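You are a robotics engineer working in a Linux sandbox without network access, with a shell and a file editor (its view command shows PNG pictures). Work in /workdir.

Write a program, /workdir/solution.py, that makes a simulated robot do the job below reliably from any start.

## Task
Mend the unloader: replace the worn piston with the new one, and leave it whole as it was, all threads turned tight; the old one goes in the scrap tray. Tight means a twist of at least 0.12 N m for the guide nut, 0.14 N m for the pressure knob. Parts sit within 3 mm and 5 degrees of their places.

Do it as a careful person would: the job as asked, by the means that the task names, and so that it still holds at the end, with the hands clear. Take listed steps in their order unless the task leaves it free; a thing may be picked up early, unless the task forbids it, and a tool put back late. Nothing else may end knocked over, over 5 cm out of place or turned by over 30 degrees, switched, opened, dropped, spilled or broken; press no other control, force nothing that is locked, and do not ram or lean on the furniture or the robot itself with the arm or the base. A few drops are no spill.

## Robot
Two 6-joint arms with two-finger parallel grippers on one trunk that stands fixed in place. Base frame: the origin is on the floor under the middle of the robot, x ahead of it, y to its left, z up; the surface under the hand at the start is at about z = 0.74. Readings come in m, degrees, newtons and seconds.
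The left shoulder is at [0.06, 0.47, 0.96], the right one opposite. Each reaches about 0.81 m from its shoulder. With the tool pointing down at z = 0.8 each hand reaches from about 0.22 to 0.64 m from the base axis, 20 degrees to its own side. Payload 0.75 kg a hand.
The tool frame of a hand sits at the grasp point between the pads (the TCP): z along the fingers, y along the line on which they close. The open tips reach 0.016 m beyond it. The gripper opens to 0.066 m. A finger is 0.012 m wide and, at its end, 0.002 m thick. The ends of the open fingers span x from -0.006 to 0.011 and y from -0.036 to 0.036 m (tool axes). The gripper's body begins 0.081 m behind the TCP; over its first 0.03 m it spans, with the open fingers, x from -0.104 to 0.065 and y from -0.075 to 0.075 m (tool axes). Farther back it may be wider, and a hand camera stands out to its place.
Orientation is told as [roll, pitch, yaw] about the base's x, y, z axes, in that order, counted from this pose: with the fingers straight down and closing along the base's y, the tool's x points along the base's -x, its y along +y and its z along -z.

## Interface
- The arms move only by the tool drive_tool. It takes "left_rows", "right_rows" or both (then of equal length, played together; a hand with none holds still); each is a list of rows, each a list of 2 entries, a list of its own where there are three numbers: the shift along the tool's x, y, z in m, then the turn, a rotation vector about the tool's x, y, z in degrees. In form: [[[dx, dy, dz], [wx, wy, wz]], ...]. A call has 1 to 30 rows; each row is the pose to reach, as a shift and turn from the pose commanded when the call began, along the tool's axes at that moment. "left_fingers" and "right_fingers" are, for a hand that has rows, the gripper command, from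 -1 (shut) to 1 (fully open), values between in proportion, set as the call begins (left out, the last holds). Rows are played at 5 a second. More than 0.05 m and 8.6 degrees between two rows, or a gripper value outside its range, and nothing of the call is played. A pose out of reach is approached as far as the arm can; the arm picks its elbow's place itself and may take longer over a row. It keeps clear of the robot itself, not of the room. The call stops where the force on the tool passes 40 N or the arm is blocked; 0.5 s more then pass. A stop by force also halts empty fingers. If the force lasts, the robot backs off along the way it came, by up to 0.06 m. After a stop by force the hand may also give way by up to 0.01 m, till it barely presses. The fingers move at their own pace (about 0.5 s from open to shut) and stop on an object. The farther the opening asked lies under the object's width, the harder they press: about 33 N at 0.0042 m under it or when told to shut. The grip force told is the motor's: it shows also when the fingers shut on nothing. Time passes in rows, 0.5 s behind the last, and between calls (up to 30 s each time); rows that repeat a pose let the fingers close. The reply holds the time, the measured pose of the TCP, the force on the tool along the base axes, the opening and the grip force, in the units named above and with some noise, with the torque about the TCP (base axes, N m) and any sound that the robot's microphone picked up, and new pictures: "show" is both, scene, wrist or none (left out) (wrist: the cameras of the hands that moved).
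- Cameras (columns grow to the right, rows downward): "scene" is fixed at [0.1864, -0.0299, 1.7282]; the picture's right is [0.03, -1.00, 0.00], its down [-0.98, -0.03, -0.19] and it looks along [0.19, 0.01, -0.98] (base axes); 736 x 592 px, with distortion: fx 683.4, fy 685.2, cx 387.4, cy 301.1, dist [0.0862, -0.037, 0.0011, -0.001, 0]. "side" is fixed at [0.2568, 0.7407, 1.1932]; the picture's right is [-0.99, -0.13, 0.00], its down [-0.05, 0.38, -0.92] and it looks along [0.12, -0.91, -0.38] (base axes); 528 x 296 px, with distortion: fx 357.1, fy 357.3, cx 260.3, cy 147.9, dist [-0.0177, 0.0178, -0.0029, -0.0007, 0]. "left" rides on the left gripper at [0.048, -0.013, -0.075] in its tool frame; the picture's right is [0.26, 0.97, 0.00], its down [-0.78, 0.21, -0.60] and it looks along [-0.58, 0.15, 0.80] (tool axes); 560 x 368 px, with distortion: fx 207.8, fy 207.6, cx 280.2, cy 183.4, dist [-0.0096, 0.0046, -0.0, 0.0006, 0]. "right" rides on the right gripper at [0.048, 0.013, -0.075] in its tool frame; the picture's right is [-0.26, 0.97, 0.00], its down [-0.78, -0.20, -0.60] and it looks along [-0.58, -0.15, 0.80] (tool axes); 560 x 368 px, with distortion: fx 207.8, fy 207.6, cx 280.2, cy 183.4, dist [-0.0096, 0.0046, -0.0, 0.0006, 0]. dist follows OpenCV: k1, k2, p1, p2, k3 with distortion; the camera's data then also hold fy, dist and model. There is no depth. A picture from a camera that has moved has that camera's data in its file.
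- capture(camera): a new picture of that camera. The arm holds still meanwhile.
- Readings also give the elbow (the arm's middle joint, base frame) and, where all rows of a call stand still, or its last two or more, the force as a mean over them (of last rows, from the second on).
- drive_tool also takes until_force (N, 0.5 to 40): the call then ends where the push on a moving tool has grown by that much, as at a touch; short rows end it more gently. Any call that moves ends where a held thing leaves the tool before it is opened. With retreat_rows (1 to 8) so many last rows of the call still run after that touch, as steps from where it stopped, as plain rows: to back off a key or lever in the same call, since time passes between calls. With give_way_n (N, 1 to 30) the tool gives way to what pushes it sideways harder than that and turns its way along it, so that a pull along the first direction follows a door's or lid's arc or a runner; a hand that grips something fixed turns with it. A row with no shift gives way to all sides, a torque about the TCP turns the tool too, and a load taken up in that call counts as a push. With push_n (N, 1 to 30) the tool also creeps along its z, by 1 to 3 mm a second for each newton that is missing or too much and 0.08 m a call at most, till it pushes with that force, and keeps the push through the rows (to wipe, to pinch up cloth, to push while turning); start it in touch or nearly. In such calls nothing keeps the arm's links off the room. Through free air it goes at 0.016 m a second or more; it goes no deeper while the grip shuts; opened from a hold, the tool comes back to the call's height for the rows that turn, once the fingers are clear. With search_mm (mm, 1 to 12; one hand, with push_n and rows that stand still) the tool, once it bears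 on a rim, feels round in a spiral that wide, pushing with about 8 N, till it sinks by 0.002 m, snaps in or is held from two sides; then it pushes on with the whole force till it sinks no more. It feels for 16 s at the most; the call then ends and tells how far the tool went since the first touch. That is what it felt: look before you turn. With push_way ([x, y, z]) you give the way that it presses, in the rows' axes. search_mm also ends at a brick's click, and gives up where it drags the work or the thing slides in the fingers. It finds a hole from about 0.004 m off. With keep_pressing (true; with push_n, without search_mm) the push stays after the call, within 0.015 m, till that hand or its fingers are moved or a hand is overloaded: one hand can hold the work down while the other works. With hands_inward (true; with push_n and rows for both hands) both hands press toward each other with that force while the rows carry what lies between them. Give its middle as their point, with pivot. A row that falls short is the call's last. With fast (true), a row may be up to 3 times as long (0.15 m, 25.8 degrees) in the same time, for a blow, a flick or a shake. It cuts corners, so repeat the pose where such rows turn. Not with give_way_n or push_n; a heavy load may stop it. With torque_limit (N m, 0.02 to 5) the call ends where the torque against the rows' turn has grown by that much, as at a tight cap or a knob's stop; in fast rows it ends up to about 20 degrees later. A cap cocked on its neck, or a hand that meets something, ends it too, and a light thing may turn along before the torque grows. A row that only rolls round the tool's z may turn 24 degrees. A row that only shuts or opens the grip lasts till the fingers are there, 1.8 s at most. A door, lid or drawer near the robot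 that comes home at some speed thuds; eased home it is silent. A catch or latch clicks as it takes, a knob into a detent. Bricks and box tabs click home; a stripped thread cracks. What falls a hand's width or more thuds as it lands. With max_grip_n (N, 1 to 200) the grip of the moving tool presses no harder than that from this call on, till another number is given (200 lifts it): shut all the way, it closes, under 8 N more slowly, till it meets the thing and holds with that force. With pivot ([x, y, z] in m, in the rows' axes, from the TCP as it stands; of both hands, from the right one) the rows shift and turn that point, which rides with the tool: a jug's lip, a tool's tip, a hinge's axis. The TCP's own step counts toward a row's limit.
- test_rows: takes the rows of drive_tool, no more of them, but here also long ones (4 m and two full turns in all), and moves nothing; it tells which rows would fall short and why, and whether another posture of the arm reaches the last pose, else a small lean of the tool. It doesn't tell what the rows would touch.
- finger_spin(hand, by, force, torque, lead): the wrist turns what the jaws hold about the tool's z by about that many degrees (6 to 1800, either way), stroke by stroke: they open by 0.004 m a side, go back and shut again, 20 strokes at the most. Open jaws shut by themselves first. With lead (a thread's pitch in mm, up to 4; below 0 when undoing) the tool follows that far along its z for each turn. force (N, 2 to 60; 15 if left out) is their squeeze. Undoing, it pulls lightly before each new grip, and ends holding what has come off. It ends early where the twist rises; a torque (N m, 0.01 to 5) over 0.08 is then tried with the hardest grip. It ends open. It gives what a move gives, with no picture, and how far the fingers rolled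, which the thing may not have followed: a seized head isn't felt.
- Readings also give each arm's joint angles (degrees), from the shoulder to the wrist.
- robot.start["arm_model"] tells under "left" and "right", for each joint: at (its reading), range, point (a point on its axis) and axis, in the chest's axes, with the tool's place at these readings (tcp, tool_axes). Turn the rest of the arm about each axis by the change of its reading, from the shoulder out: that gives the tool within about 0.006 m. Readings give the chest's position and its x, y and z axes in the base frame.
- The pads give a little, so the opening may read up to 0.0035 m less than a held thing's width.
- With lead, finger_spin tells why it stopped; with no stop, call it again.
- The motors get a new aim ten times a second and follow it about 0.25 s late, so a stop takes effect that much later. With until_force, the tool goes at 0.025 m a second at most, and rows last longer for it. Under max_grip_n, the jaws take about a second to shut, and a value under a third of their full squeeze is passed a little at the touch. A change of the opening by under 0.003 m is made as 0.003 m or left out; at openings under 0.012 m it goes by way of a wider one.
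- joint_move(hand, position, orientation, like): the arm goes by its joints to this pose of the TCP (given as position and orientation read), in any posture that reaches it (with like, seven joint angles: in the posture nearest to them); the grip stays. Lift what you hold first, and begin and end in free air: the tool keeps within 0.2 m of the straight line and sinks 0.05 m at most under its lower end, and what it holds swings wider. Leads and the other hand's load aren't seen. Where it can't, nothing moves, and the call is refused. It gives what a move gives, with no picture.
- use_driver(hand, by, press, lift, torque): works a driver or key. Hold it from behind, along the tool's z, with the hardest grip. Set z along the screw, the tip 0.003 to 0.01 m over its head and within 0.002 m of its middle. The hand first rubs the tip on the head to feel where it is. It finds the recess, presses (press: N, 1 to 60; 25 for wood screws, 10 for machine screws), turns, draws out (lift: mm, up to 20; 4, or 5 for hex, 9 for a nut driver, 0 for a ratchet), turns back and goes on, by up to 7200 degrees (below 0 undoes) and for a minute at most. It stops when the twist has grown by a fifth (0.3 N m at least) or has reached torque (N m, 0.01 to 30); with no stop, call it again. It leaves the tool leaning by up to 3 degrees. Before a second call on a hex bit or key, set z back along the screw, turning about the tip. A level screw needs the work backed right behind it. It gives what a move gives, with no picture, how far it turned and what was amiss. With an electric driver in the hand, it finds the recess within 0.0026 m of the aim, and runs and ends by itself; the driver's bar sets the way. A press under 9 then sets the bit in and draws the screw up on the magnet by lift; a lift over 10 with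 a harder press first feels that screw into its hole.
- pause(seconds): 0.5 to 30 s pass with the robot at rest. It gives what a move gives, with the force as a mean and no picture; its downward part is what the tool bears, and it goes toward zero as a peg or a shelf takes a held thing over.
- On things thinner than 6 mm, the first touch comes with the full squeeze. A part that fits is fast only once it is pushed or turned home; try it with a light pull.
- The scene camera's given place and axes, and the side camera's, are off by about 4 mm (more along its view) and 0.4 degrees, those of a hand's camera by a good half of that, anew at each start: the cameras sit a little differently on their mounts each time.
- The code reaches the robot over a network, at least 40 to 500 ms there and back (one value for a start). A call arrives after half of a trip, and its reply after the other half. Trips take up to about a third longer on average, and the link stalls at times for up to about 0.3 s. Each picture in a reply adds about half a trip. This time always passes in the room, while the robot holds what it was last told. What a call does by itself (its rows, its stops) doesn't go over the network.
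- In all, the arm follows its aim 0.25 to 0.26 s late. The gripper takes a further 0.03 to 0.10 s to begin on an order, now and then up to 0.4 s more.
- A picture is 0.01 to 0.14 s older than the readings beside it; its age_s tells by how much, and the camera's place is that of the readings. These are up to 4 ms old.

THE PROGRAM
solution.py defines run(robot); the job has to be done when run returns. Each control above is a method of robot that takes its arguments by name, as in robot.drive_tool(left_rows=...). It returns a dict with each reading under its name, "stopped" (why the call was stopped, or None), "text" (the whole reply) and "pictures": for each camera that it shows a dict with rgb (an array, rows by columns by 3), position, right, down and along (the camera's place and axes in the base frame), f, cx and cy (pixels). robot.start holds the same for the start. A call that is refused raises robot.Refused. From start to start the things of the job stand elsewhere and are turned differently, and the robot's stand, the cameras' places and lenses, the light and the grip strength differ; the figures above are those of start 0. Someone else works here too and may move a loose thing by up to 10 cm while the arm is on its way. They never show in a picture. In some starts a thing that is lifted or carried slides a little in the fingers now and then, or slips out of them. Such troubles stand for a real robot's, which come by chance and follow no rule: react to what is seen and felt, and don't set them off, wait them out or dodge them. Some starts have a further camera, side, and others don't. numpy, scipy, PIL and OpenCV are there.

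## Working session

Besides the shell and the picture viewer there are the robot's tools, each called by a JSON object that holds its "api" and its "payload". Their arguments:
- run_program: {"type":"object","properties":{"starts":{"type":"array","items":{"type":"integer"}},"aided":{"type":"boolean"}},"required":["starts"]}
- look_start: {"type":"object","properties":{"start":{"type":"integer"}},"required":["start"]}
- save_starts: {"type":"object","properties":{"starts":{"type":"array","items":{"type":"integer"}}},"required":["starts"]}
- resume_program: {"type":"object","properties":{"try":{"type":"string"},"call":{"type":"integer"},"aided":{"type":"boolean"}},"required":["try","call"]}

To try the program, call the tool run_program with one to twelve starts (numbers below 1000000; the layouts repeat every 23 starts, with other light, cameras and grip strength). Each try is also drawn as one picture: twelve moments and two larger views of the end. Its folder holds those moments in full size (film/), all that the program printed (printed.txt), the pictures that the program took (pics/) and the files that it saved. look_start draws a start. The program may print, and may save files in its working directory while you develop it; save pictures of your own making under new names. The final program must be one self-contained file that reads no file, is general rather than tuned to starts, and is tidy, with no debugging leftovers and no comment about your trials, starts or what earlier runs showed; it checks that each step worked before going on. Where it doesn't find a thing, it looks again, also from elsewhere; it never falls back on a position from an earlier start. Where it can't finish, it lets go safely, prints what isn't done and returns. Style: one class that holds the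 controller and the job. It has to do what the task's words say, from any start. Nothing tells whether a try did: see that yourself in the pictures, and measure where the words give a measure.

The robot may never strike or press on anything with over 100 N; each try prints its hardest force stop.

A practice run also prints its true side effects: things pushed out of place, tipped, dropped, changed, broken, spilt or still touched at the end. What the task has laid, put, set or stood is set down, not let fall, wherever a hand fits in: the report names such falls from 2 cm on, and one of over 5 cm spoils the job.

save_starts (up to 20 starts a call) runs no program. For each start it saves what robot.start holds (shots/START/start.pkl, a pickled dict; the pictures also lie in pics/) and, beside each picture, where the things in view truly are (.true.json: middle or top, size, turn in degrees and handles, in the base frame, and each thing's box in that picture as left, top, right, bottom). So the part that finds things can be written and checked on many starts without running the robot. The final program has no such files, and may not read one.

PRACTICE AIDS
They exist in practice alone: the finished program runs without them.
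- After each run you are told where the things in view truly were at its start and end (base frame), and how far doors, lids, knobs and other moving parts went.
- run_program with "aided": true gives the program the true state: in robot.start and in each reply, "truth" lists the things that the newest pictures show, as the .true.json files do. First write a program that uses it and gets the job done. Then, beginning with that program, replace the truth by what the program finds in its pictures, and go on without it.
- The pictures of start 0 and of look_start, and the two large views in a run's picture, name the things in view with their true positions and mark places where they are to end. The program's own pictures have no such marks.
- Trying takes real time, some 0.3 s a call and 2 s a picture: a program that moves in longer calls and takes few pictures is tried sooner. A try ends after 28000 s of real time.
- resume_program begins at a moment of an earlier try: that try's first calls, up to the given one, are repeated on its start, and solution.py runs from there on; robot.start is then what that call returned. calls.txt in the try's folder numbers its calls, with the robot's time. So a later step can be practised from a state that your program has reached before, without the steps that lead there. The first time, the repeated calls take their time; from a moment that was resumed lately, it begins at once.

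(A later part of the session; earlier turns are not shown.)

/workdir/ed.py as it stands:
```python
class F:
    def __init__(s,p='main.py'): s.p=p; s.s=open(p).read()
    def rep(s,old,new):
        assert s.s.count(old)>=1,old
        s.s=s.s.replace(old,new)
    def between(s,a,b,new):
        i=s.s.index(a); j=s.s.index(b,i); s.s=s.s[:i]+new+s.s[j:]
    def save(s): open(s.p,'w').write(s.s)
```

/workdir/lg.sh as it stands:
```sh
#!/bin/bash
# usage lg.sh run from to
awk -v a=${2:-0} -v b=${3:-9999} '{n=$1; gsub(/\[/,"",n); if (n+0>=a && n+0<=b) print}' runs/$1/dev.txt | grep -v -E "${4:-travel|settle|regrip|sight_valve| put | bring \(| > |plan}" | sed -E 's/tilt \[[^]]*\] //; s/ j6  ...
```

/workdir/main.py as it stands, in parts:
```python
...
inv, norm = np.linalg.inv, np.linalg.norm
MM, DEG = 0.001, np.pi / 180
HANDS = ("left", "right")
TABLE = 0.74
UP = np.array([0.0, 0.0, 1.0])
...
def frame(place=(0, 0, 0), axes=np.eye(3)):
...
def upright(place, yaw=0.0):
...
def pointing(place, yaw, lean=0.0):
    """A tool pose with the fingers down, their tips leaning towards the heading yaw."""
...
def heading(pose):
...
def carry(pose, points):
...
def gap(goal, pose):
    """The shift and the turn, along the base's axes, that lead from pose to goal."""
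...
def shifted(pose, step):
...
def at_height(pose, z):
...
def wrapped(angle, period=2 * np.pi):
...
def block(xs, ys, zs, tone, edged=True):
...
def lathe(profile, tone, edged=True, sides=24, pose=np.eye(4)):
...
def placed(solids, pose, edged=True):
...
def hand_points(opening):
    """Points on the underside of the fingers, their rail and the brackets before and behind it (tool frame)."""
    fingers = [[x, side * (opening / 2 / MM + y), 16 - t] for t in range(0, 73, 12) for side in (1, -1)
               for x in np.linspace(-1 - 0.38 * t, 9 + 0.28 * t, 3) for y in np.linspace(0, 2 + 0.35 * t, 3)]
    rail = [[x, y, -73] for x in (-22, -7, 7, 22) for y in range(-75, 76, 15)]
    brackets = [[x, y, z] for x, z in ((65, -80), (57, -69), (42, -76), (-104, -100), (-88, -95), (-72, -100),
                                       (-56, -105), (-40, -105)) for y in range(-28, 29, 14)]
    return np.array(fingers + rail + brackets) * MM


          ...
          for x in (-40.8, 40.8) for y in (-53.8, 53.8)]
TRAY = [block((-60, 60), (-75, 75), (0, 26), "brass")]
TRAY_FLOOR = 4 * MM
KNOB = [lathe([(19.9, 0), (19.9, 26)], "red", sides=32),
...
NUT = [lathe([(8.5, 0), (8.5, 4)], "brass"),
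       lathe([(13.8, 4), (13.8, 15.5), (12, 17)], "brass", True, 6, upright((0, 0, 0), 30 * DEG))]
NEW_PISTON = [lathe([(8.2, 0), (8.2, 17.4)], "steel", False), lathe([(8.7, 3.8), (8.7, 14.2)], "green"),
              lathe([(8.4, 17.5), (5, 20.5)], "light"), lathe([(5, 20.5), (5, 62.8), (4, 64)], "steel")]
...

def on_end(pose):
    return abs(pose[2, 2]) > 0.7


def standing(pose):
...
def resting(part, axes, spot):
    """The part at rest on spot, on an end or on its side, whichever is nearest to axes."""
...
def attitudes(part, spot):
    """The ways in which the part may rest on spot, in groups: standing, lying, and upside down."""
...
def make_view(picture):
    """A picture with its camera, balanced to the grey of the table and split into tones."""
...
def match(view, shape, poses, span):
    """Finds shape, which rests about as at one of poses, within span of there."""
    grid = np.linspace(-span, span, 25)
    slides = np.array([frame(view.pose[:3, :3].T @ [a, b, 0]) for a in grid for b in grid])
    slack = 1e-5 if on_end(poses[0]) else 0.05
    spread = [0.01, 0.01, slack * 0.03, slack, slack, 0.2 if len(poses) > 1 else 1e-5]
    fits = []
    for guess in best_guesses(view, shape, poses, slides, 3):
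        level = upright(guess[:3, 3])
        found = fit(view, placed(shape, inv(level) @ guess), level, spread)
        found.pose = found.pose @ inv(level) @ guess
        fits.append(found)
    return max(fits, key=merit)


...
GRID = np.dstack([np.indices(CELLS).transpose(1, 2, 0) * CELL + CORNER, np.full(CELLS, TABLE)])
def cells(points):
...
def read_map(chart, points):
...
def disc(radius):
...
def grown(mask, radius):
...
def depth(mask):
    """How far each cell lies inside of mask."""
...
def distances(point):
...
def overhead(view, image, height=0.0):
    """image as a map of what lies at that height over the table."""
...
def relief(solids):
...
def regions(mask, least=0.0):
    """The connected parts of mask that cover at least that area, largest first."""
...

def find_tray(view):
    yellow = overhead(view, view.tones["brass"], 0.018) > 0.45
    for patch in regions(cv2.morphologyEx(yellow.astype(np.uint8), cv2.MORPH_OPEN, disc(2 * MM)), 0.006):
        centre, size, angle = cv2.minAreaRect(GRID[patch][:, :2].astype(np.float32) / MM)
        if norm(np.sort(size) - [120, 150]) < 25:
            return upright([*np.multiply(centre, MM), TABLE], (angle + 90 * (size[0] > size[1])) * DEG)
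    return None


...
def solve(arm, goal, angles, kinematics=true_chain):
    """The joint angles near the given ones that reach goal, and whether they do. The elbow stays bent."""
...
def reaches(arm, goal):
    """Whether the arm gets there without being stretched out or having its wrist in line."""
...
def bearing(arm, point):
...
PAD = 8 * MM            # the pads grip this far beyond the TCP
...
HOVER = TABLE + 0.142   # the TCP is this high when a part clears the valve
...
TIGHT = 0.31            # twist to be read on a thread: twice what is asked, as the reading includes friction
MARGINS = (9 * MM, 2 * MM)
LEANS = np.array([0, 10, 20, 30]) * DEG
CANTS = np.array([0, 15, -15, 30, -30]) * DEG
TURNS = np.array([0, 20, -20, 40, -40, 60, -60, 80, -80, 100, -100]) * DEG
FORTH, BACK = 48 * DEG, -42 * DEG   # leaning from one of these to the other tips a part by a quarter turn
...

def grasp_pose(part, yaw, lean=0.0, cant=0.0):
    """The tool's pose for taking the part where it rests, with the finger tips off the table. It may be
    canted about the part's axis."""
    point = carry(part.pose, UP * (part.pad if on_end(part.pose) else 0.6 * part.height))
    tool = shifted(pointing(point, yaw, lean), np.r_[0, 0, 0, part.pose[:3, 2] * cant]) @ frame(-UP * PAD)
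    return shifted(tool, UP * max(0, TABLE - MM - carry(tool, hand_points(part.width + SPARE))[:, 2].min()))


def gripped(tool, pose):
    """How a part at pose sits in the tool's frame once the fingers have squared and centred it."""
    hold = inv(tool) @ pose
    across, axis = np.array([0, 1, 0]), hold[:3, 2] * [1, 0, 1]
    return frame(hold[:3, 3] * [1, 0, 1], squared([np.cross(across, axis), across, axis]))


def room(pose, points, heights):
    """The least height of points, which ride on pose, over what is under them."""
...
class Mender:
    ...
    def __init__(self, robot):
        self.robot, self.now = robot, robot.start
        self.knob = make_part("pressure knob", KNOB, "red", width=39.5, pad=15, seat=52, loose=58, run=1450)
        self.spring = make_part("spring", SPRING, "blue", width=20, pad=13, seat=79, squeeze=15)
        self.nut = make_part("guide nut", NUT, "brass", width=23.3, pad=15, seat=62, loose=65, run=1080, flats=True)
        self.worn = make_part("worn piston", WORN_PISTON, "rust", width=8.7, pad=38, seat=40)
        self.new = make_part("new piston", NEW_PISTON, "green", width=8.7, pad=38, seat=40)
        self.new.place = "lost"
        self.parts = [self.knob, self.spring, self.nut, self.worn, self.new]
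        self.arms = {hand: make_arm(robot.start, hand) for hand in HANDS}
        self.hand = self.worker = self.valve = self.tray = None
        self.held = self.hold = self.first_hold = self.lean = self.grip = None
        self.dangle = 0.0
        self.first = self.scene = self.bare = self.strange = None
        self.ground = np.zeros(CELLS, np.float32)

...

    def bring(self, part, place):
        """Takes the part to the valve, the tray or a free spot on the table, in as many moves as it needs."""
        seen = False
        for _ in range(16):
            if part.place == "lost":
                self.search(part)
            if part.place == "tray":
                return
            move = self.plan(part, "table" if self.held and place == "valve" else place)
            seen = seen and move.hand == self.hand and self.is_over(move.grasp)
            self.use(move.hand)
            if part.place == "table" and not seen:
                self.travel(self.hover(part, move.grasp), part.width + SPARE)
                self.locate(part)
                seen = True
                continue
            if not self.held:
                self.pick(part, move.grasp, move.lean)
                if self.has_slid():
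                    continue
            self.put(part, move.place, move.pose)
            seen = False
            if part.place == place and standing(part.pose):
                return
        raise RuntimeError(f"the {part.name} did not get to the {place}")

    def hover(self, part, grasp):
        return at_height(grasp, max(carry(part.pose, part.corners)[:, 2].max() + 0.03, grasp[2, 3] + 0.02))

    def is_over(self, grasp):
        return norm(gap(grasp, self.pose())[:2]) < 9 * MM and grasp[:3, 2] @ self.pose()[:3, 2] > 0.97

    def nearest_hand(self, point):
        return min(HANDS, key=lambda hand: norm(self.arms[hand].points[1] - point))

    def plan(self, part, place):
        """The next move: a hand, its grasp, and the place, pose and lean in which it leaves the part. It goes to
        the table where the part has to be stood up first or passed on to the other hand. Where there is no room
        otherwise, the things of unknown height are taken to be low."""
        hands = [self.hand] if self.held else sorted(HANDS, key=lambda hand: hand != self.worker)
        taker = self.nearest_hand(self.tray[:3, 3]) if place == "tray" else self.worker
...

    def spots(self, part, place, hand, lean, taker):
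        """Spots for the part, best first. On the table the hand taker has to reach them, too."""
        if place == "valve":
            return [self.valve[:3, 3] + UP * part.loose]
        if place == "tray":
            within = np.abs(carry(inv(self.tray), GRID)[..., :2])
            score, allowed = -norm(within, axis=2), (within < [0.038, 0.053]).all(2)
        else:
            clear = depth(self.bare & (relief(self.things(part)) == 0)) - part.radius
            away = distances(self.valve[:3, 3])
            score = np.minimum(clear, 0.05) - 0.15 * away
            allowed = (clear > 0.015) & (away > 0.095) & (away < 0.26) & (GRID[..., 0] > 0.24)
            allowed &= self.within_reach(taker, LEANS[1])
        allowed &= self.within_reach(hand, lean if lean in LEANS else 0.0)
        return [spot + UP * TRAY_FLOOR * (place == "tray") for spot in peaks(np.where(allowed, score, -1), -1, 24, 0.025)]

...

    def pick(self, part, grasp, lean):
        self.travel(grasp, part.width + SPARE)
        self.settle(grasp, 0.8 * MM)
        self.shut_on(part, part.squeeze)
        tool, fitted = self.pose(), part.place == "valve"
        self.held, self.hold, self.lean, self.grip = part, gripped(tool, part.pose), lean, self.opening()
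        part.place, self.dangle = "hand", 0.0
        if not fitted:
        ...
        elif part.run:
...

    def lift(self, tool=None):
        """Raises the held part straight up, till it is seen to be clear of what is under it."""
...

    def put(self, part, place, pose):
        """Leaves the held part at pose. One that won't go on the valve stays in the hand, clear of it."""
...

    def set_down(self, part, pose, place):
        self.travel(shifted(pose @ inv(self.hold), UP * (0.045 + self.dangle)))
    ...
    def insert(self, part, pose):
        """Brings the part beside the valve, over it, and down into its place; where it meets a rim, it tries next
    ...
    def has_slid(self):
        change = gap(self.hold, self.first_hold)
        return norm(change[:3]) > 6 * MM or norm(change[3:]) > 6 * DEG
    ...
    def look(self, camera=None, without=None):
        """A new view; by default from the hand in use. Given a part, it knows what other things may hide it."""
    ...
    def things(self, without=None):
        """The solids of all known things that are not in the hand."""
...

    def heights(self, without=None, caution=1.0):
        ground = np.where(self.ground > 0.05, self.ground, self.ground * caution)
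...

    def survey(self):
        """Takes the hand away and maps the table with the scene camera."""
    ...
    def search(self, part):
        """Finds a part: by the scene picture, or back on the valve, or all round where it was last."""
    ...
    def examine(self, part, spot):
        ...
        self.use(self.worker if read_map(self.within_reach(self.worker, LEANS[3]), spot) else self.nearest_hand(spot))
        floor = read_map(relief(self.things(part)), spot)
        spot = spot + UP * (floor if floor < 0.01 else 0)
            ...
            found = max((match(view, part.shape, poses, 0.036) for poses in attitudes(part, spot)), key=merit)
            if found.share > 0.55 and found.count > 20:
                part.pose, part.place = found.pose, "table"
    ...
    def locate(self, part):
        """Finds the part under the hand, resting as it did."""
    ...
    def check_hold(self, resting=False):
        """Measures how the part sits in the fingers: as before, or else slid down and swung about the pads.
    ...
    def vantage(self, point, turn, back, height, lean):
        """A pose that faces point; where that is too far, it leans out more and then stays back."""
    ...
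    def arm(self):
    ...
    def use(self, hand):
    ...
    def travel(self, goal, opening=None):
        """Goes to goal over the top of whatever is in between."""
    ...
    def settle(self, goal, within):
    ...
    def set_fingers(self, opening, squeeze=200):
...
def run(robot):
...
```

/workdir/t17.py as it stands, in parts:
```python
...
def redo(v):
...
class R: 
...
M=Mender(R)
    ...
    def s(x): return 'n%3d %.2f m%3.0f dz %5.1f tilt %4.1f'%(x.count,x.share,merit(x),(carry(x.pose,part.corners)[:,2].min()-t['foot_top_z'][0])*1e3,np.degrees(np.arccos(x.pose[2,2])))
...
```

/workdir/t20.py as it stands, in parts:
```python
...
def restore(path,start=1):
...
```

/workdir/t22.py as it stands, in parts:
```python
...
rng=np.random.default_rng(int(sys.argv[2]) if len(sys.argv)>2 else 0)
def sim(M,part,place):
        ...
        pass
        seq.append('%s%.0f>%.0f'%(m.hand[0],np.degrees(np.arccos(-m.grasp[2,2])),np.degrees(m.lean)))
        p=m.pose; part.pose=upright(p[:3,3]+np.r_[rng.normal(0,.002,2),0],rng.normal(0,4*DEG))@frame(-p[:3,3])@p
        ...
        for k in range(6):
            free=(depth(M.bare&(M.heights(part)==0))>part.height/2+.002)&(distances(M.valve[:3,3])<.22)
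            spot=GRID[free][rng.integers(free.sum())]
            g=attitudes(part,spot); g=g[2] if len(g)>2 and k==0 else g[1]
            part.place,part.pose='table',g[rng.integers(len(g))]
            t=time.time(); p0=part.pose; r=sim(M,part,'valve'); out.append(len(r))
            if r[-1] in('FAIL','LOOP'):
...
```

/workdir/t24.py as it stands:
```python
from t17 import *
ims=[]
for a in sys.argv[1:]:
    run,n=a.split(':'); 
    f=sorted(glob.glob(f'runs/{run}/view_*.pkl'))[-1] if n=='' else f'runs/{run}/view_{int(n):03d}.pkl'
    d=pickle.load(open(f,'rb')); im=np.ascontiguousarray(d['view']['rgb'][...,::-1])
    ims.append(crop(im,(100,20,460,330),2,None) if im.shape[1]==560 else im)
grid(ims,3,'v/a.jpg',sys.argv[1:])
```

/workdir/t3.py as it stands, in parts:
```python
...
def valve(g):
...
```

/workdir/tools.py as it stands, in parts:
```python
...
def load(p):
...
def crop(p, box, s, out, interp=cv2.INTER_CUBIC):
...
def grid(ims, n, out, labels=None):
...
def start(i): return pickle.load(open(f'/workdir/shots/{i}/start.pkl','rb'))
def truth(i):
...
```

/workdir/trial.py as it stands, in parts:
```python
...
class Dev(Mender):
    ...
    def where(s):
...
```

View /workdir/v/a.jpg

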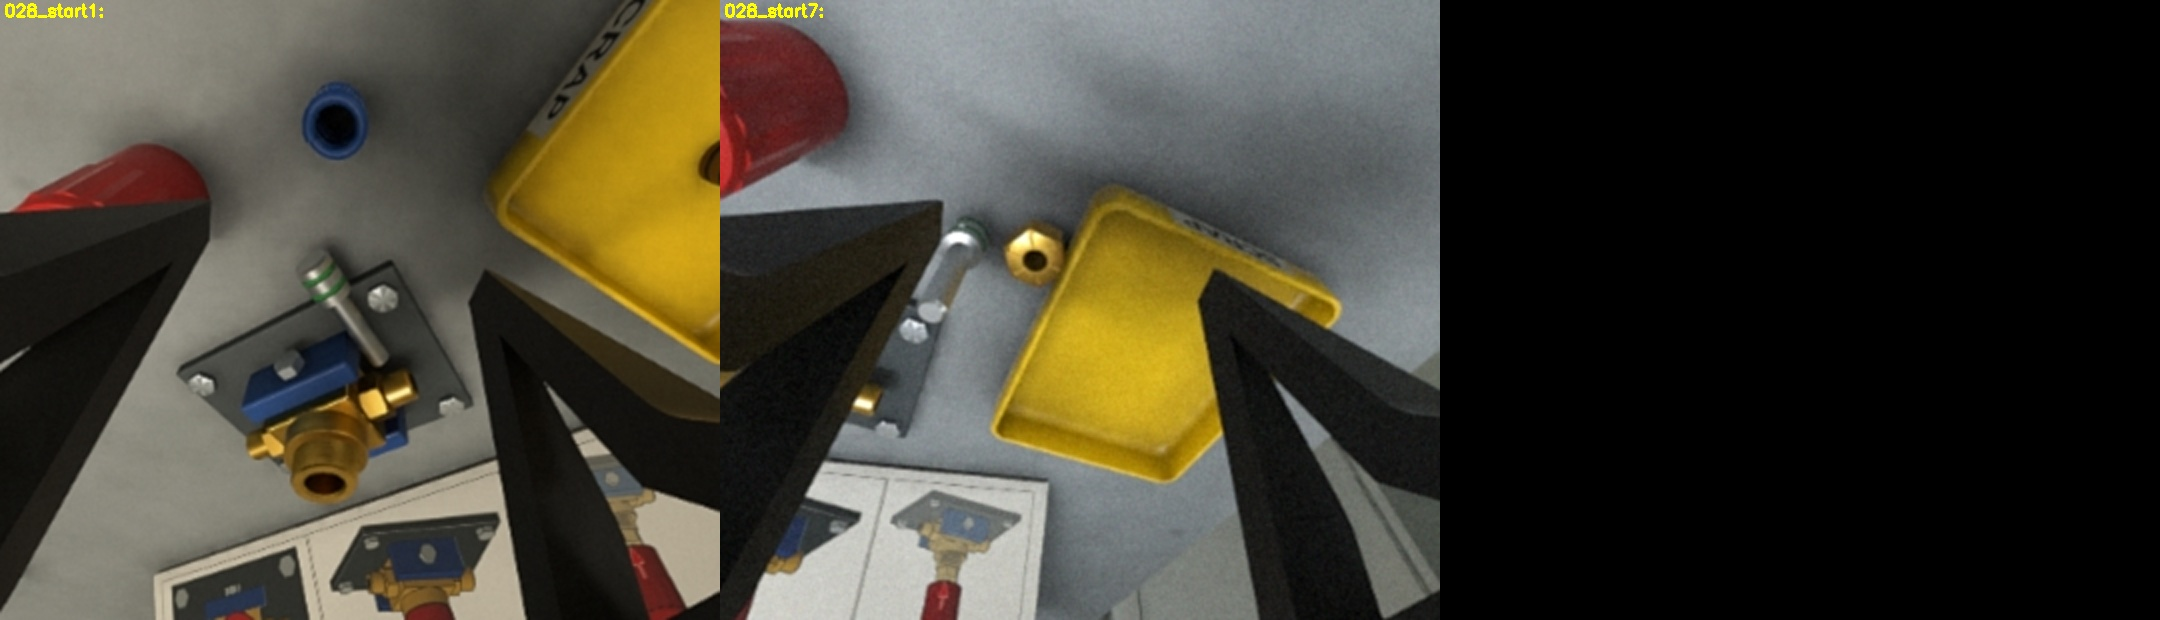

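```bash
cd /workdir; cat > e7.py <<'EOF'
from ed import F
f=F()
f.rep('''for t in range(0, 73, 12) for side in (1, -1)
               for x in np.linspace(-1 - 0.38 * t, 9 + 0.28 * t, 3) for y in np.linspace(0, 2 + 0.35 * t, 3)]''','''for t in range(0, 73, 8) for side in (1, -1)
               for x in np.linspace(-1 - 0.38 * t, 9 + 0.28 * t, 5) for y in np.linspace(0, 2 + 0.35 * t, 3)]''')
f.rep('''TRAY = [block((-60, 60), (-75, 75), (0, 26), "brass")]
''','''TRAY = [block((-60, 60), (-75, 75), (0, 4), "brass")]
TRAY += [block(xs, (-75, 75), (0, 26), "brass") for xs in ((-60, -56), (56, 60))]
TRAY += [block((-60, 60), ys, (0, 26), "brass") for ys in ((-75, -71), (71, 75))]
''')
f.rep('''upright((0, 0, 0), 30 * DEG))]
''','''upright((0, 0, 0), 30 * DEG)),
       lathe([(5.2, -0.1), (5.2, 0.1)], "tip"), lathe([(5.2, 16.9), (5.2, 17.1)], "tip")]
''')
f.rep('''def on_end(pose):''','''def girth(part, level):
    """The width of the part where fingers meet it at that level over its foot."""
    met = [s.corners for s in part.shape if s.corners[:, 2].min() - 5 * MM < level < s.corners[:, 2].max() + 5 * MM]
    return 2 * norm(np.concatenate(met)[:, :2], axis=1).max()


def on_end(pose):''')
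f.rep('''    slack = 1e-5 if on_end(poses[0]) else 0.05
''','''    slack = 1e-5 if on_end(poses[0]) else 0.09
''')
f.between('def find_tray','        centre, size, angle','''def find_tray(view):
    yellow = overhead(view, view.tones["brass"], 0.018) > 0.45
    filled = ~regions(~yellow)[0]
    for patch in regions(grown(depth(filled) > 20 * MM, 20 * MM), 0.006):
''')
f.between('def grasp_pose','def gripped','''def grasp_pose(part, yaw, lean=0.0, cant=0.0, level=None):
    """The tool's pose for taking the part at that level over its foot. It may be canted about the part's axis."""
    point = carry(part.pose, UP * (level or part.pad))
    return shifted(pointing(point, yaw, lean), np.r_[0, 0, 0, part.pose[:3, 2] * cant]) @ frame(-UP * PAD)


def off_table(tool, opening):
    return shifted(tool, UP * max(0, TABLE - MM - carry(tool, hand_points(opening))[:, 2].min()))


''')
f.rep("MARGINS = (9 * MM, 2 * MM)\n","""# From easy to tight: the share of their mapped height that unknown things are given, the gap kept beside things
# and over them, and how much wider than a part the fingers open.
LEEWAYS = [Record(share=share, beside=beside * MM, over=over * MM, spare=spare * MM)
           for share, beside, over, spare in ((1, 4, 9, 15), (1, 4, 2, 15), (0.3, 2, 2, 9), (0.2, 0, 0, 5))]
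""")
f.between('    def bring(self','    def spots(self','''    def bring(self, part, place):
        """Takes the part to the valve, the tray or a free spot on the table, in as many moves as it needs."""
        seen = False
        for _ in range(24):
            if part.place == "lost":
                self.search(part)
            if part.place == "tray":
                return
            move = self.plan(part, "table" if self.held and place == "valve" else place)
            seen = seen and move.hand == self.hand and self.is_over(move.grasp)
            self.use(move.hand)
            if part.place == "table" and not seen:
                self.travel(self.hover(part, move), move.opening)
                self.locate(part)
                seen = True
                continue
            if not self.held:
                self.pick(part, move)
                if self.has_slid():
                    continue
            self.put(part, move)
            seen = False
            if part.place == place and standing(part.pose):
                return
        raise RuntimeError(f"the {part.name} did not get to the {place}")

    def hover(self, part, move):
        top = carry(part.pose, part.corners)[:, 2].max()
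        return self.cleared(at_height(move.grasp, max(top + 0.03, move.grasp[2, 3] + 0.02)), move.opening)

    def cleared(self, pose, opening):
        """The pose, raised as far as the hand needs to be clear of all things."""
        return shifted(pose, UP * max(0.012 - room(pose, hand_points(opening), self.heights()), 0))

    def is_over(self, grasp):
        return norm(gap(grasp, self.pose())[:2]) < 9 * MM and grasp[:3, 2] @ self.pose()[:3, 2] > 0.97

    def nearest_hand(self, point):
        return min(HANDS, key=lambda hand: norm(self.arms[hand].points[1] - point))

    def plan(self, part, place):
        """The next move: a hand, its grasp, and the place, pose and lean in which it leaves the part. It goes to
        the table where the part has to be stood up first or passed on to the other hand."""
        hands = [self.hand] if self.held else sorted(HANDS, key=lambda hand: hand != self.worker)
        taker = self.nearest_hand(self.tray[:3, 3]) if place == "tray" else self.worker
        leeways = [Record(**vars(one), heights=self.heights(part, one.share, one.beside)) for one in LEEWAYS]
        for leeway, target, tipping, hand in product(leeways, dict.fromkeys((place, "table")), (True, False), hands):
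            if hand != self.worker and "valve" in (target, part.place):
                continue
            if target == "valve" and not standing(part.pose) or target == "tray" and tipping:
                continue
            for move in [self.taken] if self.held else self.grasps(hand, part, tipping, leeway):
                if target == "valve" and move.lean > LEANS[2]:
                    continue
                for spot in self.spots(part, target, hand, move.lean, taker):
                    pose = self.release(part, move, spot, leeway)
                    if pose is not None:
                        return Record(**{**vars(move), "place": target, "pose": pose})
        raise RuntimeError(f"no hand can take the {part.name} to the {place}")

    def grasps(self, hand, part, tipping, leeway):
        """The ways in which the hand can take the part, each with the lean at which it is to let go: such as
        tip the part by a quarter turn towards standing, or such as keep it as it is."""
        axis, ahead = part.pose[:3, 2], bearing(self.arms[hand], part.pose[:3, 3])
        if on_end(part.pose):
            yaws = [ahead + TURNS]
            if part.flats:
                yaws.insert(0, ahead + wrapped(heading(part.pose) - ahead, 60 * DEG) + np.array([0, 60, -60]) * DEG)
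            levels, cants = [part.pad if standing(part.pose) else part.height / 2, 0.85 * part.height], CANTS[:1]
            tips = [] if standing(part.pose) else [(yaws[0], BACK, FORTH), (yaws[0], FORTH, BACK)]
        else:
            yaws = [np.arctan2(axis[1], axis[0]) + np.array([0, np.pi])]
            levels, cants = np.array([0.6, 0.15, 0.85]) * part.height, CANTS
            tips = [(yaws[0][:1], BACK, FORTH), (yaws[0][1:], FORTH, BACK)]
        ways = [(levels[0], 0, *tip) for tip in tips] if tipping else [(*way, way[3]) for way in
                                                                       product(levels, cants, yaws, LEANS)]
        for level, cant, headings, lean, later in ways:
            opening = girth(part, level) + leeway.spare
            tools = (off_table(grasp_pose(part, yaw, lean, cant, level), opening) for yaw in headings)
            grasp = next((tool for tool in tools if self.can_stand(hand, tool, opening, leeway)), None)
            if grasp is not None:
                yield Record(hand=hand, grasp=grasp, hold=gripped(grasp, part.pose), lean=later, opening=opening,
                             girth=girth(part, level))

    def release(self, part, move, spot, leeway):
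        """A pose in which the move can leave the part on spot, or None. A part that is neither standing nor being
        tipped is left so that it can be tipped up."""
        hold = self.hold if self.held else move.hold
        for turn in TURNS:
            tool = pointing(spot, bearing(self.arms[move.hand], spot) + turn, move.lean)
            pose = resting(part, (tool @ hold)[:3, :3], spot)
            if not self.can_stand(move.hand, off_table(pose @ inv(hold), move.opening), move.opening, leeway):
                continue
            left = (Record(**{**vars(part), "pose": upright(spot, error * DEG) @ frame(-spot) @ pose})
                    for error in (-8, 8))
            if (standing(pose) or move.lean not in LEANS or spot[2] > TABLE
                    or all(any(self.grasps(move.hand, one, True, leeway)) for one in left)):
                return pose
        return None

    def can_stand(self, hand, tool, opening, leeway):
        """Whether the hand gets down to the pose tool without meeting anything."""
        points = hand_points(opening)
        tips = points[:, 2] > -10 * MM
        return (room(tool, points[~tips], leeway.heights) > leeway.over
                and room(tool, points[tips], leeway.heights) > -3 * MM
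                and reaches(self.arms[hand], tool) and reaches(self.arms[hand], at_height(tool, HOVER)))

''')
f.between('    def pick(self','    def lift(self','''    def pick(self, part, move):
        self.settle(self.hover(part, move), 1.5 * MM) if part.place == "table" else None
        self.travel(move.grasp, move.opening)
        self.settle(move.grasp, 0.8 * MM)
        self.shut_on(part, move, part.squeeze)
        tool, fitted = self.pose(), part.place == "valve"
        self.held, self.taken, self.hold, self.grip = part, move, gripped(tool, part.pose), self.opening()
        part.place, self.dangle = "hand", 0.0
        if not fitted:
            self.check_hold(resting=True)
        elif part.run:
            self.move(shifted(tool, UP * 8 * MM), free=False)
            if self.pose()[2, 3] < tool[2, 3] + 3 * MM:
                self.move(tool, free=False)
                self.held, part.place, part.turned = None, "valve", 100 * DEG
                self.set_fingers(move.opening)
                raise LookupError(f"the {part.name} is still on its thread")
        move.hold = self.hold
        self.lift(tool)

    def shut_on(self, part, move, squeeze):
        self.set_fingers(0, squeeze)
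        if not -6 * MM < self.opening() - move.girth < 2.5 * MM:
            self.set_fingers(move.opening)
            part.place = "lost"
            raise LookupError(f"the fingers did not shut on the {part.name}")

''')
f.rep('''        self.settle(self.hover(part, move), 1.5 * MM) if part.place == "table" else None
        self.travel(move.grasp, move.opening)
''','''        if norm(gap(move.grasp, self.pose())[:2]) > (move.opening - move.girth) / 4:
            self.travel(self.hover(part, move), move.opening)
        self.travel(move.grasp, move.opening)
''')
f.between('    def put(self','    def set_down(self','''    def put(self, part, move):
        """Leaves the held part as planned. One that won't go on the valve stays in the hand, clear of it."""
        if move.place != "valve":
            self.set_down(part, move.pose, move.place)
        elif not self.insert(part, move.pose):
            print(f"The {part.name} has to be taken anew.")
            return self.lift()
        part.pose, part.place, part.turned, part.missed, self.held = move.pose, move.place, 0.0, 0, None
        self.set_fingers(move.opening)
        if move.place == "valve":
            self.shut_on(part, move, 15)
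            self.set_fingers(move.opening)

''')
f.rep("gap(self.hold, self.first_hold)","gap(self.hold, self.taken.hold)")
f.rep("self.held = self.hold = self.first_hold = self.lean = self.grip = None","self.held = self.taken = self.hold = self.grip = None")
f.between('    def heights(self','    def survey','''    def heights(self, without=None, share=1.0, beside=4 * MM):
        ground = np.where(self.ground > 0.05, self.ground, self.ground * share)
        return cv2.dilate(np.maximum(ground, relief(self.things(without))), disc(beside))

''')
f.between('''        floor = read_map(relief(self.things(part)), spot)''','''            if found.share > 0.55 and found.count > 20:''','''        floors = np.unique(relief(self.things(part))[distances(spot) < 0.025].round(3))
        groups = [poses for floor in floors[floors < 0.01] for poses in attitudes(part, spot + UP * floor)]
        for turn in (0, 50) if groups else ():
            self.travel(self.cleared(self.vantage(spot, turn * DEG, 35 * MM, 100 * MM, 0), 0.066), 0.066)
            view = self.look(without=part)
            found = max((match(view, part.shape, poses, 0.036) for poses in groups), key=merit)
''')
f.save()
f=F('t22.py')
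f.rep("np.degrees(m.lean)))","np.degrees(m.lean))+'/%.0f'%((m.opening-m.girth)*1e3))")
f.rep("free=(depth(M.bare&(M.heights(part)==0))>part.height/2+.002)&(distances(M.valve[:3,3])<.22)","low=M.heights(part,1,0)<.01; free=low&(distances(M.valve[:3,3])<.17)&(GRID[...,0]<M.valve[0,3]+.04)")
f.between("            spot=GRID[free]","            t=time.time()","""            while True:
                spot=GRID[free][rng.integers(free.sum())]; spot=spot+UP*read_map(M.heights(part,1,0),spot)
                g=attitudes(part,spot); g=g[2] if len(g)>2 and k==0 else g[0] if k==1 else g[1]
                part.place,part.pose='table',g[rng.integers(len(g))]
                if low[relief(placed(part.shape,part.pose))>0].all(): break
""")
f.save()
EOF
python e7.py; cat > t25.py <<'EOF'
from t17 import *
from tools import start,truth
E=[]
for i in list(range(0,40)):
    try: s=start(i)
    except Exception: continue
    t=truth(i)['scrap tray']; v=make_view(s['pictures']['scene']); T=find_tray(v)
    E.append(np.r_[(T[:2,3]-t['centre'][:2])*1e3,wrapped(np.degrees(heading(T))-t['yaw'],90)] if T is not None else [99]*3)
print(len(E),np.abs(E).max(0),np.std(E,0))
d=pickle.load(open('runs/028_start7/view_131.pkl','rb')); print((find_tray(redo(Record(**d['view'])))[:2,3]-d['valve'][:2,3])*1e3)
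EOF
python t25.py; time python t22.py 'runs/02[36]*/state_1[45]?_fit_part_guidenut.pkl'
```

```text
40 [99. 99. 99.] [46.1 45.3 45.4]
[-90.5 165.5]
   guide nut [-71.2035  23.0922] ['r0>0/15', 'r20>20/15', 'r42>48/15', 'r10>10/15'] 31s
   guide nut [ -75.2035 -102.9078] ['r25>20/15', 'r42>48/15', 'r10>10/15'] 44s
   spring [-23.2035 107.0922] ['FAIL'] 2s
   new piston [-41.2035 135.0922] ['l10>10/15', 'l42>48/15', 'r10>10/15'] 31s
runs/023_start3/state_158_fit_part_guidenut.pkl [5, 1, 4, 3, 4, 4, 4, 1, 1, 3, 3, 3, 4, 1, 3, 3, 3, 2, 3, 1, 5, 3, 3, 4]
runs/026_start1/state_154_fit_part_guidenut.pkl [6, 1, 4, 4, 3, 3, 3, 1, 3, 3, 3, 3, 4, 1, 3, 3, 3, 2, 3, 1, 3, 3, 4, 3]
   guide nut [ 11.4942 -76.5064] ['r30>30/15', 'r48>-42/15', 'r0>0/15', 'r42>48/15', 'l0>0/15'] 66s
   guide nut [-120.5058   23.4936] ['FAIL'] 2s
   spring [-88.5058   1.4936] ['FAIL'] 38s
runs/026_start7/state_146_fit_part_guidenut.pkl [5, 1, 3, 1, 3, 3, 3, 1, 1, 3, 4, 3, 4, 2, 5, 2, 3, 3, 3, 1, 4, 4, 3, 4]
real	6m45.902s
user	6m40.671s
sys	0m3.652s
```

View /workdir/v/a.png

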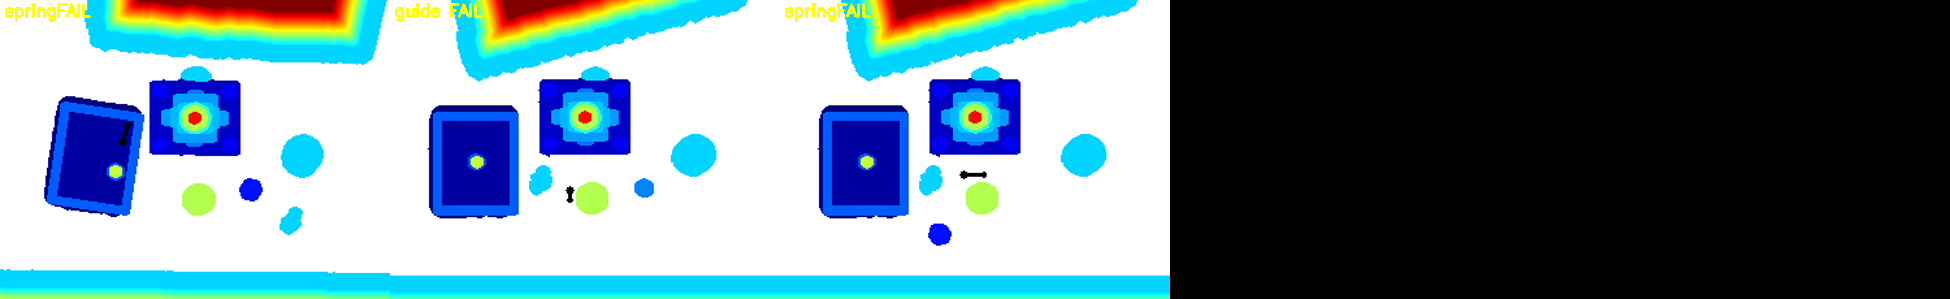

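```bash
cd /workdir; cat > t26.py <<'EOF'
from t17 import *
from tools import start,truth
ims=[]
vs=[(make_view(start(i)['pictures']['scene']),truth(i)['scrap tray']['centre']) for i in range(0,7)]
d=pickle.load(open('runs/028_start7/view_131.pkl','rb')); vs.append((redo(Record(**d['view'])),[.419,.246,0]))
for v,c in vs:
    y=overhead(v,v.tones['brass'],0.018); c=cells(c); T=find_tray(v)
    im=np.dstack([(y>0.45)*255,(y.clip(0,1.5)*160),y.clip(0,1.5)*160]).astype(np.uint8)
    ims.append(crop(im,(c[1]-60,c[0]-60,c[1]+60,c[0]+60),2,None)); print(T is not None,end=' ')
grid(ims,8,'v/a.png')
EOF
python t26.py
```

```text
False True True True False True True True 
```

View /workdir/v/a.png

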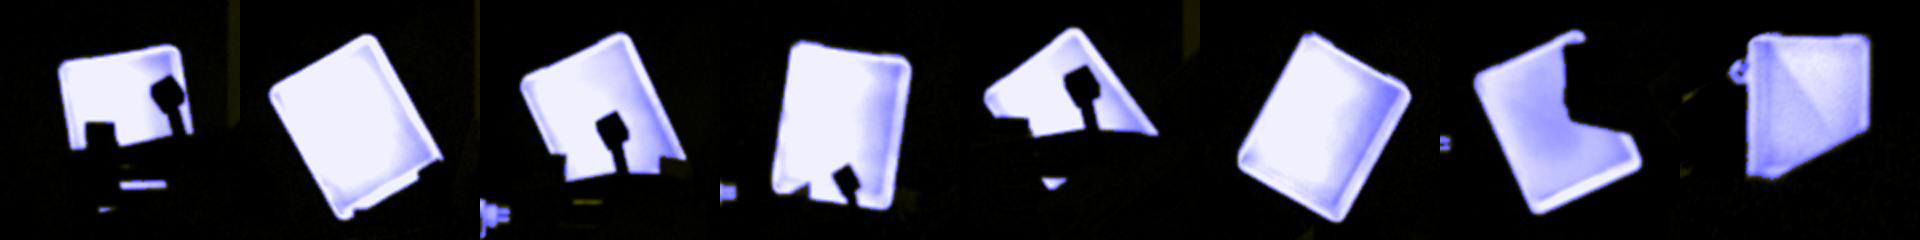

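```bash
cd /workdir; ./lg.sh 028_start7 123 131 "xxx" 200; python t24.py 028_start7:3 028_start7:131
```

```text
[123 270s] ## DROP guide nut foot [-165.1 53.2 78.9]
[125 273s] !! travel LookupError('the guide nut slipped out of the fingers') tcp [-170.3 49.4 101.5] yaw -53 open 0.0/24N Fz 0
[125 273s] !! put LookupError('the guide nut slipped out of the fingers') tcp [-170.3 49.4 101.5] yaw -53 open 0.0/24N Fz 0
[125 273s] !! bring LookupError('the guide nut slipped out of the fingers') tcp [-170.3 49.4 101.5] yaw -53 open 0.0/24N Fz 0
[125 273s] !! take_off LookupError('the guide nut slipped out of the fingers') tcp [-170.3 49.4 101.5] yaw -53 open 0.0/24N Fz 0
[127 279s] travel (1) tcp [-214. 334.5 309.4] yaw -0 open 17.1/0N Fz -1
[131 279s] survey tray [-89.5 157.5] true [-71. 167.] ya pres[-125. -11.] yaw 98.0 tilt 0 z [ 0. 66.]; spri[-110. -90.] yaw -101.0 tilt 0 z [ 0. 32.]; guid[-105. 94.] yaw 30.0 tilt 0 z [ 0. 17.]; new 
[131 279s] > take_off guide nut real 281
[131 279s] > bring guide nut table real 281
```

View /workdir/v/a.jpg

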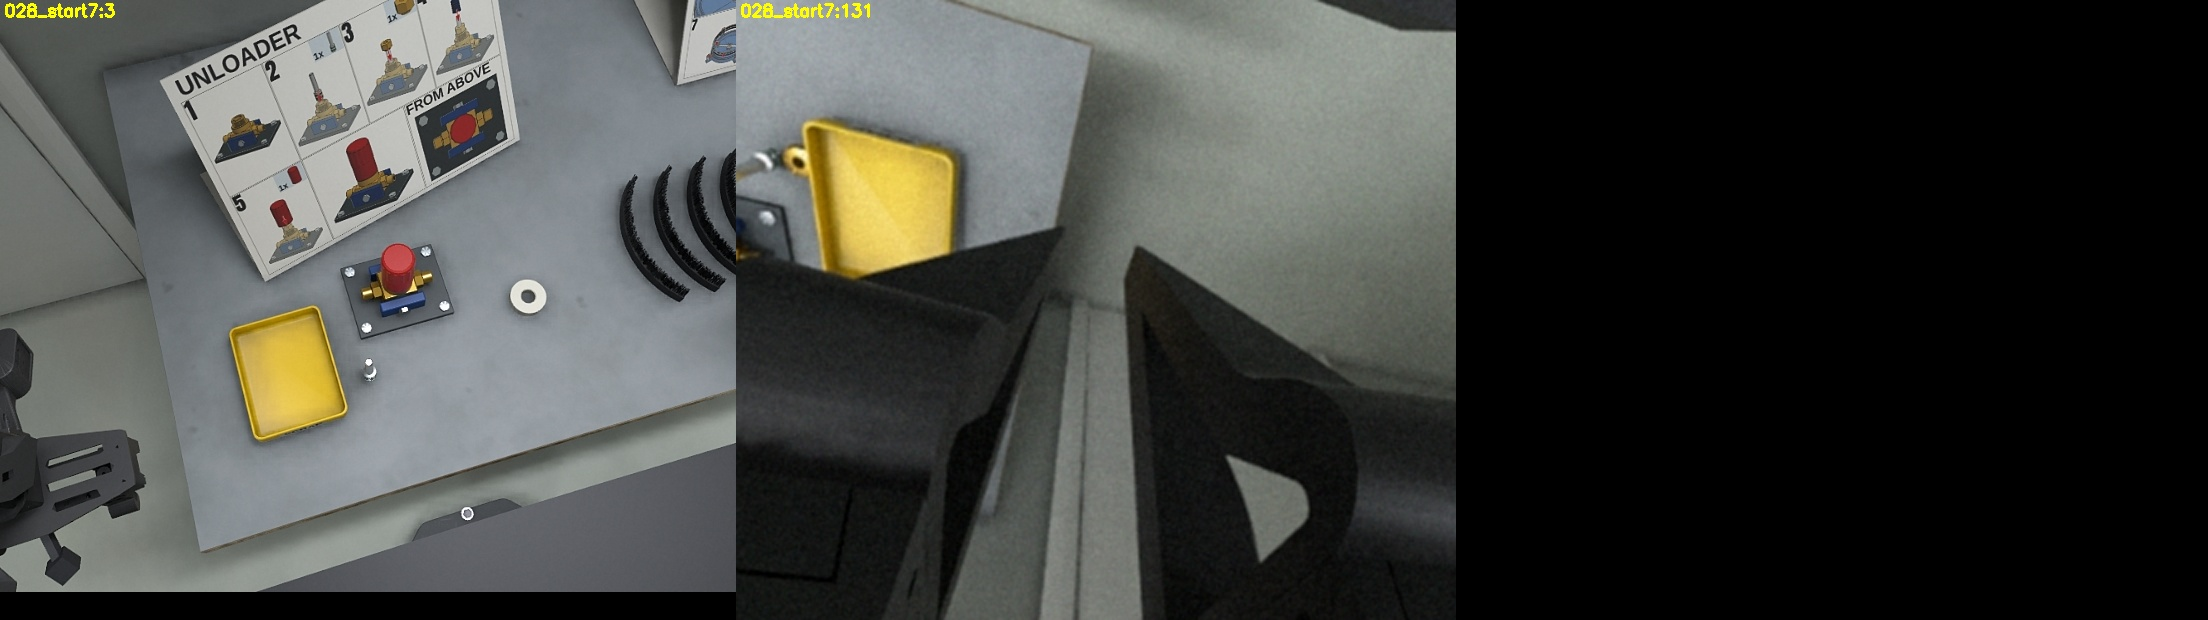

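```bash
cd /workdir; cat > t25.py <<'EOF'
from t17 import *
E=[]
for f in sorted(glob.glob('runs/0*/view_*.pkl')):
    d=pickle.load(open(f,'rb')); v=Record(**d['view'])
    t=[t for t in d['truth'] if t['name']=='scrap tray' and 'centre' in t]
    if v.rgb.shape[1]!=736 or not t: continue
    t=t[0]; T=find_tray(redo(v))
    E.append(np.r_[(T[:2,3]-t['centre'][:2])*1e3,wrapped(np.degrees(heading(T))-t['yaw'],90)] if T is not None else [99]*3)
    if np.abs(E[-1]).max()>8: print(f,E[-1])
print(len(E),np.abs(E).max(0),np.std(E,0))
EOF
python t25.py; cat > e8.py <<'EOF'
from ed import F
f=F()
f.rep('from itertools import','from functools import lru_cache\nfrom itertools import')
f.rep('def hand_points','@lru_cache\ndef hand_points')
f.rep('''    across, axis = np.array([0, 1, 0]), hold[:3, 2] * [1, 0, 1]
''','''    if abs(hold[1, 2]) > 0.7:
        return hold
    across, axis = np.array([0, 1, 0]), hold[:3, 2] * [1, 0, 1]
''')
f.between('''        axis, ahead = part.pose[:3, 2], bearing(self.arms[hand], part.pose[:3, 3])
        if on_end''','    def release(self','''        for way in tipping_ways(part, self.arms[hand]) if tipping else keeping_ways(part, self.arms[hand]):
            opening = min(way.girth + leeway.spare, 0.066)
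            tools = (off_table(grasp_pose(part, yaw, way.lean, way.cant, way.level), opening) for yaw in way.yaws)
            grasp = next((tool for tool in tools if self.can_stand(hand, tool, opening, leeway)), None)
            if grasp is not None:
                yield Record(hand=hand, grasp=grasp, hold=gripped(grasp, part.pose), lean=way.later, opening=opening,
                             girth=way.girth)

''')
f.rep('''        """The ways in which the hand can take the part, each with the lean at which it is to let go: such as
        tip the part by a quarter turn towards standing, or such as keep it as it is."""
''','''        """The ways in which the hand can take the part, each with the lean at which it is to let go."""
''')
f.rep('''def off_table(tool''','''def headings(part, arm):
    """Sets of headings for the tool at which the fingers meet the part's sides, the better set first."""
    axis, ahead = part.pose[:3, 2], bearing(arm, part.pose[:3, 3])
    if not on_end(part.pose):
        return [np.arctan2(axis[1], axis[0]) + np.array([0, np.pi])]
    flats = ahead + wrapped(heading(part.pose) - ahead, 60 * DEG) + np.array([0, 60, -60]) * DEG
    return [flats] * part.flats + [ahead + TURNS]


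def keeping_ways(part, arm):
    """Grasps that carry the part as it rests, the better ones first. The last take a lying part by its ends."""
    sides, lying = headings(part, arm), not on_end(part.pose)
    levels = np.array([0.6, 0.15, 0.85] if lying else [part.pad / part.height, 0.85]) * part.height
    for level, cant, yaws, lean in product(levels, CANTS if lying else [0], sides, LEANS):
        yield Record(level=level, girth=girth(part, level), cant=cant, yaws=yaws, lean=lean, later=lean)
    for lean in LEANS if lying and part.height < 0.05 else []:
        yield Record(level=part.height / 2, girth=part.height, cant=0, yaws=sides[0] + np.pi / 2, lean=lean, later=lean)


def tipping_ways(part, arm):
    """Grasps that tip the part by a quarter turn towards standing."""
    yaws, level = headings(part, arm)[0], 0.6 * part.height
    for end, lean, later in () if standing(part.pose) else ((0, BACK, FORTH), (1, FORTH, BACK)):
        yield Record(level=level, girth=girth(part, level), cant=0, yaws=yaws if on_end(part.pose) else [yaws[end]],
                     lean=lean, later=later)


def off_table(tool''')
f.rep('''    angles, reached = solve(arm, goal, arm.zero)
''','''    wrist = carry(goal @ inv(arm.tool), arm.points[4])
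    if norm(wrist - arm.points[1]) > norm(arm.points[2] - arm.points[1]) + norm(arm.points[4] - arm.points[2]):
        return False
    angles, reached = solve(arm, goal, arm.zero)
''')
f.save()
EOF
python e8.py; cat > t27.py <<'EOF'
from t20 import *
import cProfile,pstats
M=restore('runs/026_start7/state_146_fit_part_guidenut.pkl'); M.held=None
part=M.nut; part.pose=attitudes(part,M.valve[:3,3]+[-.16,-.054,0])[1][7]
cProfile.run("m=M.plan(part,'valve')",'v/prof'); pstats.Stats('v/prof').sort_stats('cumtime').print_stats(12)
EOF
python t27.py | tail -18 | cut -c1-130
```

```text
runs/026_start7/view_003.pkl [ 3.  9. -1.]
runs/026_start7/view_162.pkl [ 3.  9. -1.]
runs/028_start7/view_003.pkl [ 3.  9. -1.]
53 [7.3 9.  1.4] [3.4 4.  0.7]
   Ordered by: cumulative time
   List reduced from 164 to 12 due to restriction <12>

   ncalls  tottime  percall  cumtime  percall filename:lineno(function)
        1    0.000    0.000    1.820    1.820 {built-in method builtins.exec}
        1    0.000    0.000    1.820    1.820 <string>:1(<module>)
        1    0.001    0.001    1.820    1.820 /workdir/main.py:907(plan)
       15    0.005    0.000    1.663    0.111 /workdir/main.py:937(release)
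      457    0.009    0.000    1.625    0.004 /workdir/main.py:953(can_stand)
      272    0.004    0.000    1.568    0.006 /workdir/main.py:577(reaches)
      272    0.044    0.000    1.552    0.006 /workdir/main.py:564(solve)
     2145    0.046    0.000    1.173    0.001 /workdir/main.py:553(true_chain)
     4290    0.281    0.000    1.058    0.000 /workdir/main.py:540(chain)
    29387    0.028    0.000    0.272    0.000 /workdir/main.py:22(spin)
     2145    0.072    0.000    0.261    0.000 /workdir/main.py:53(gap)
```

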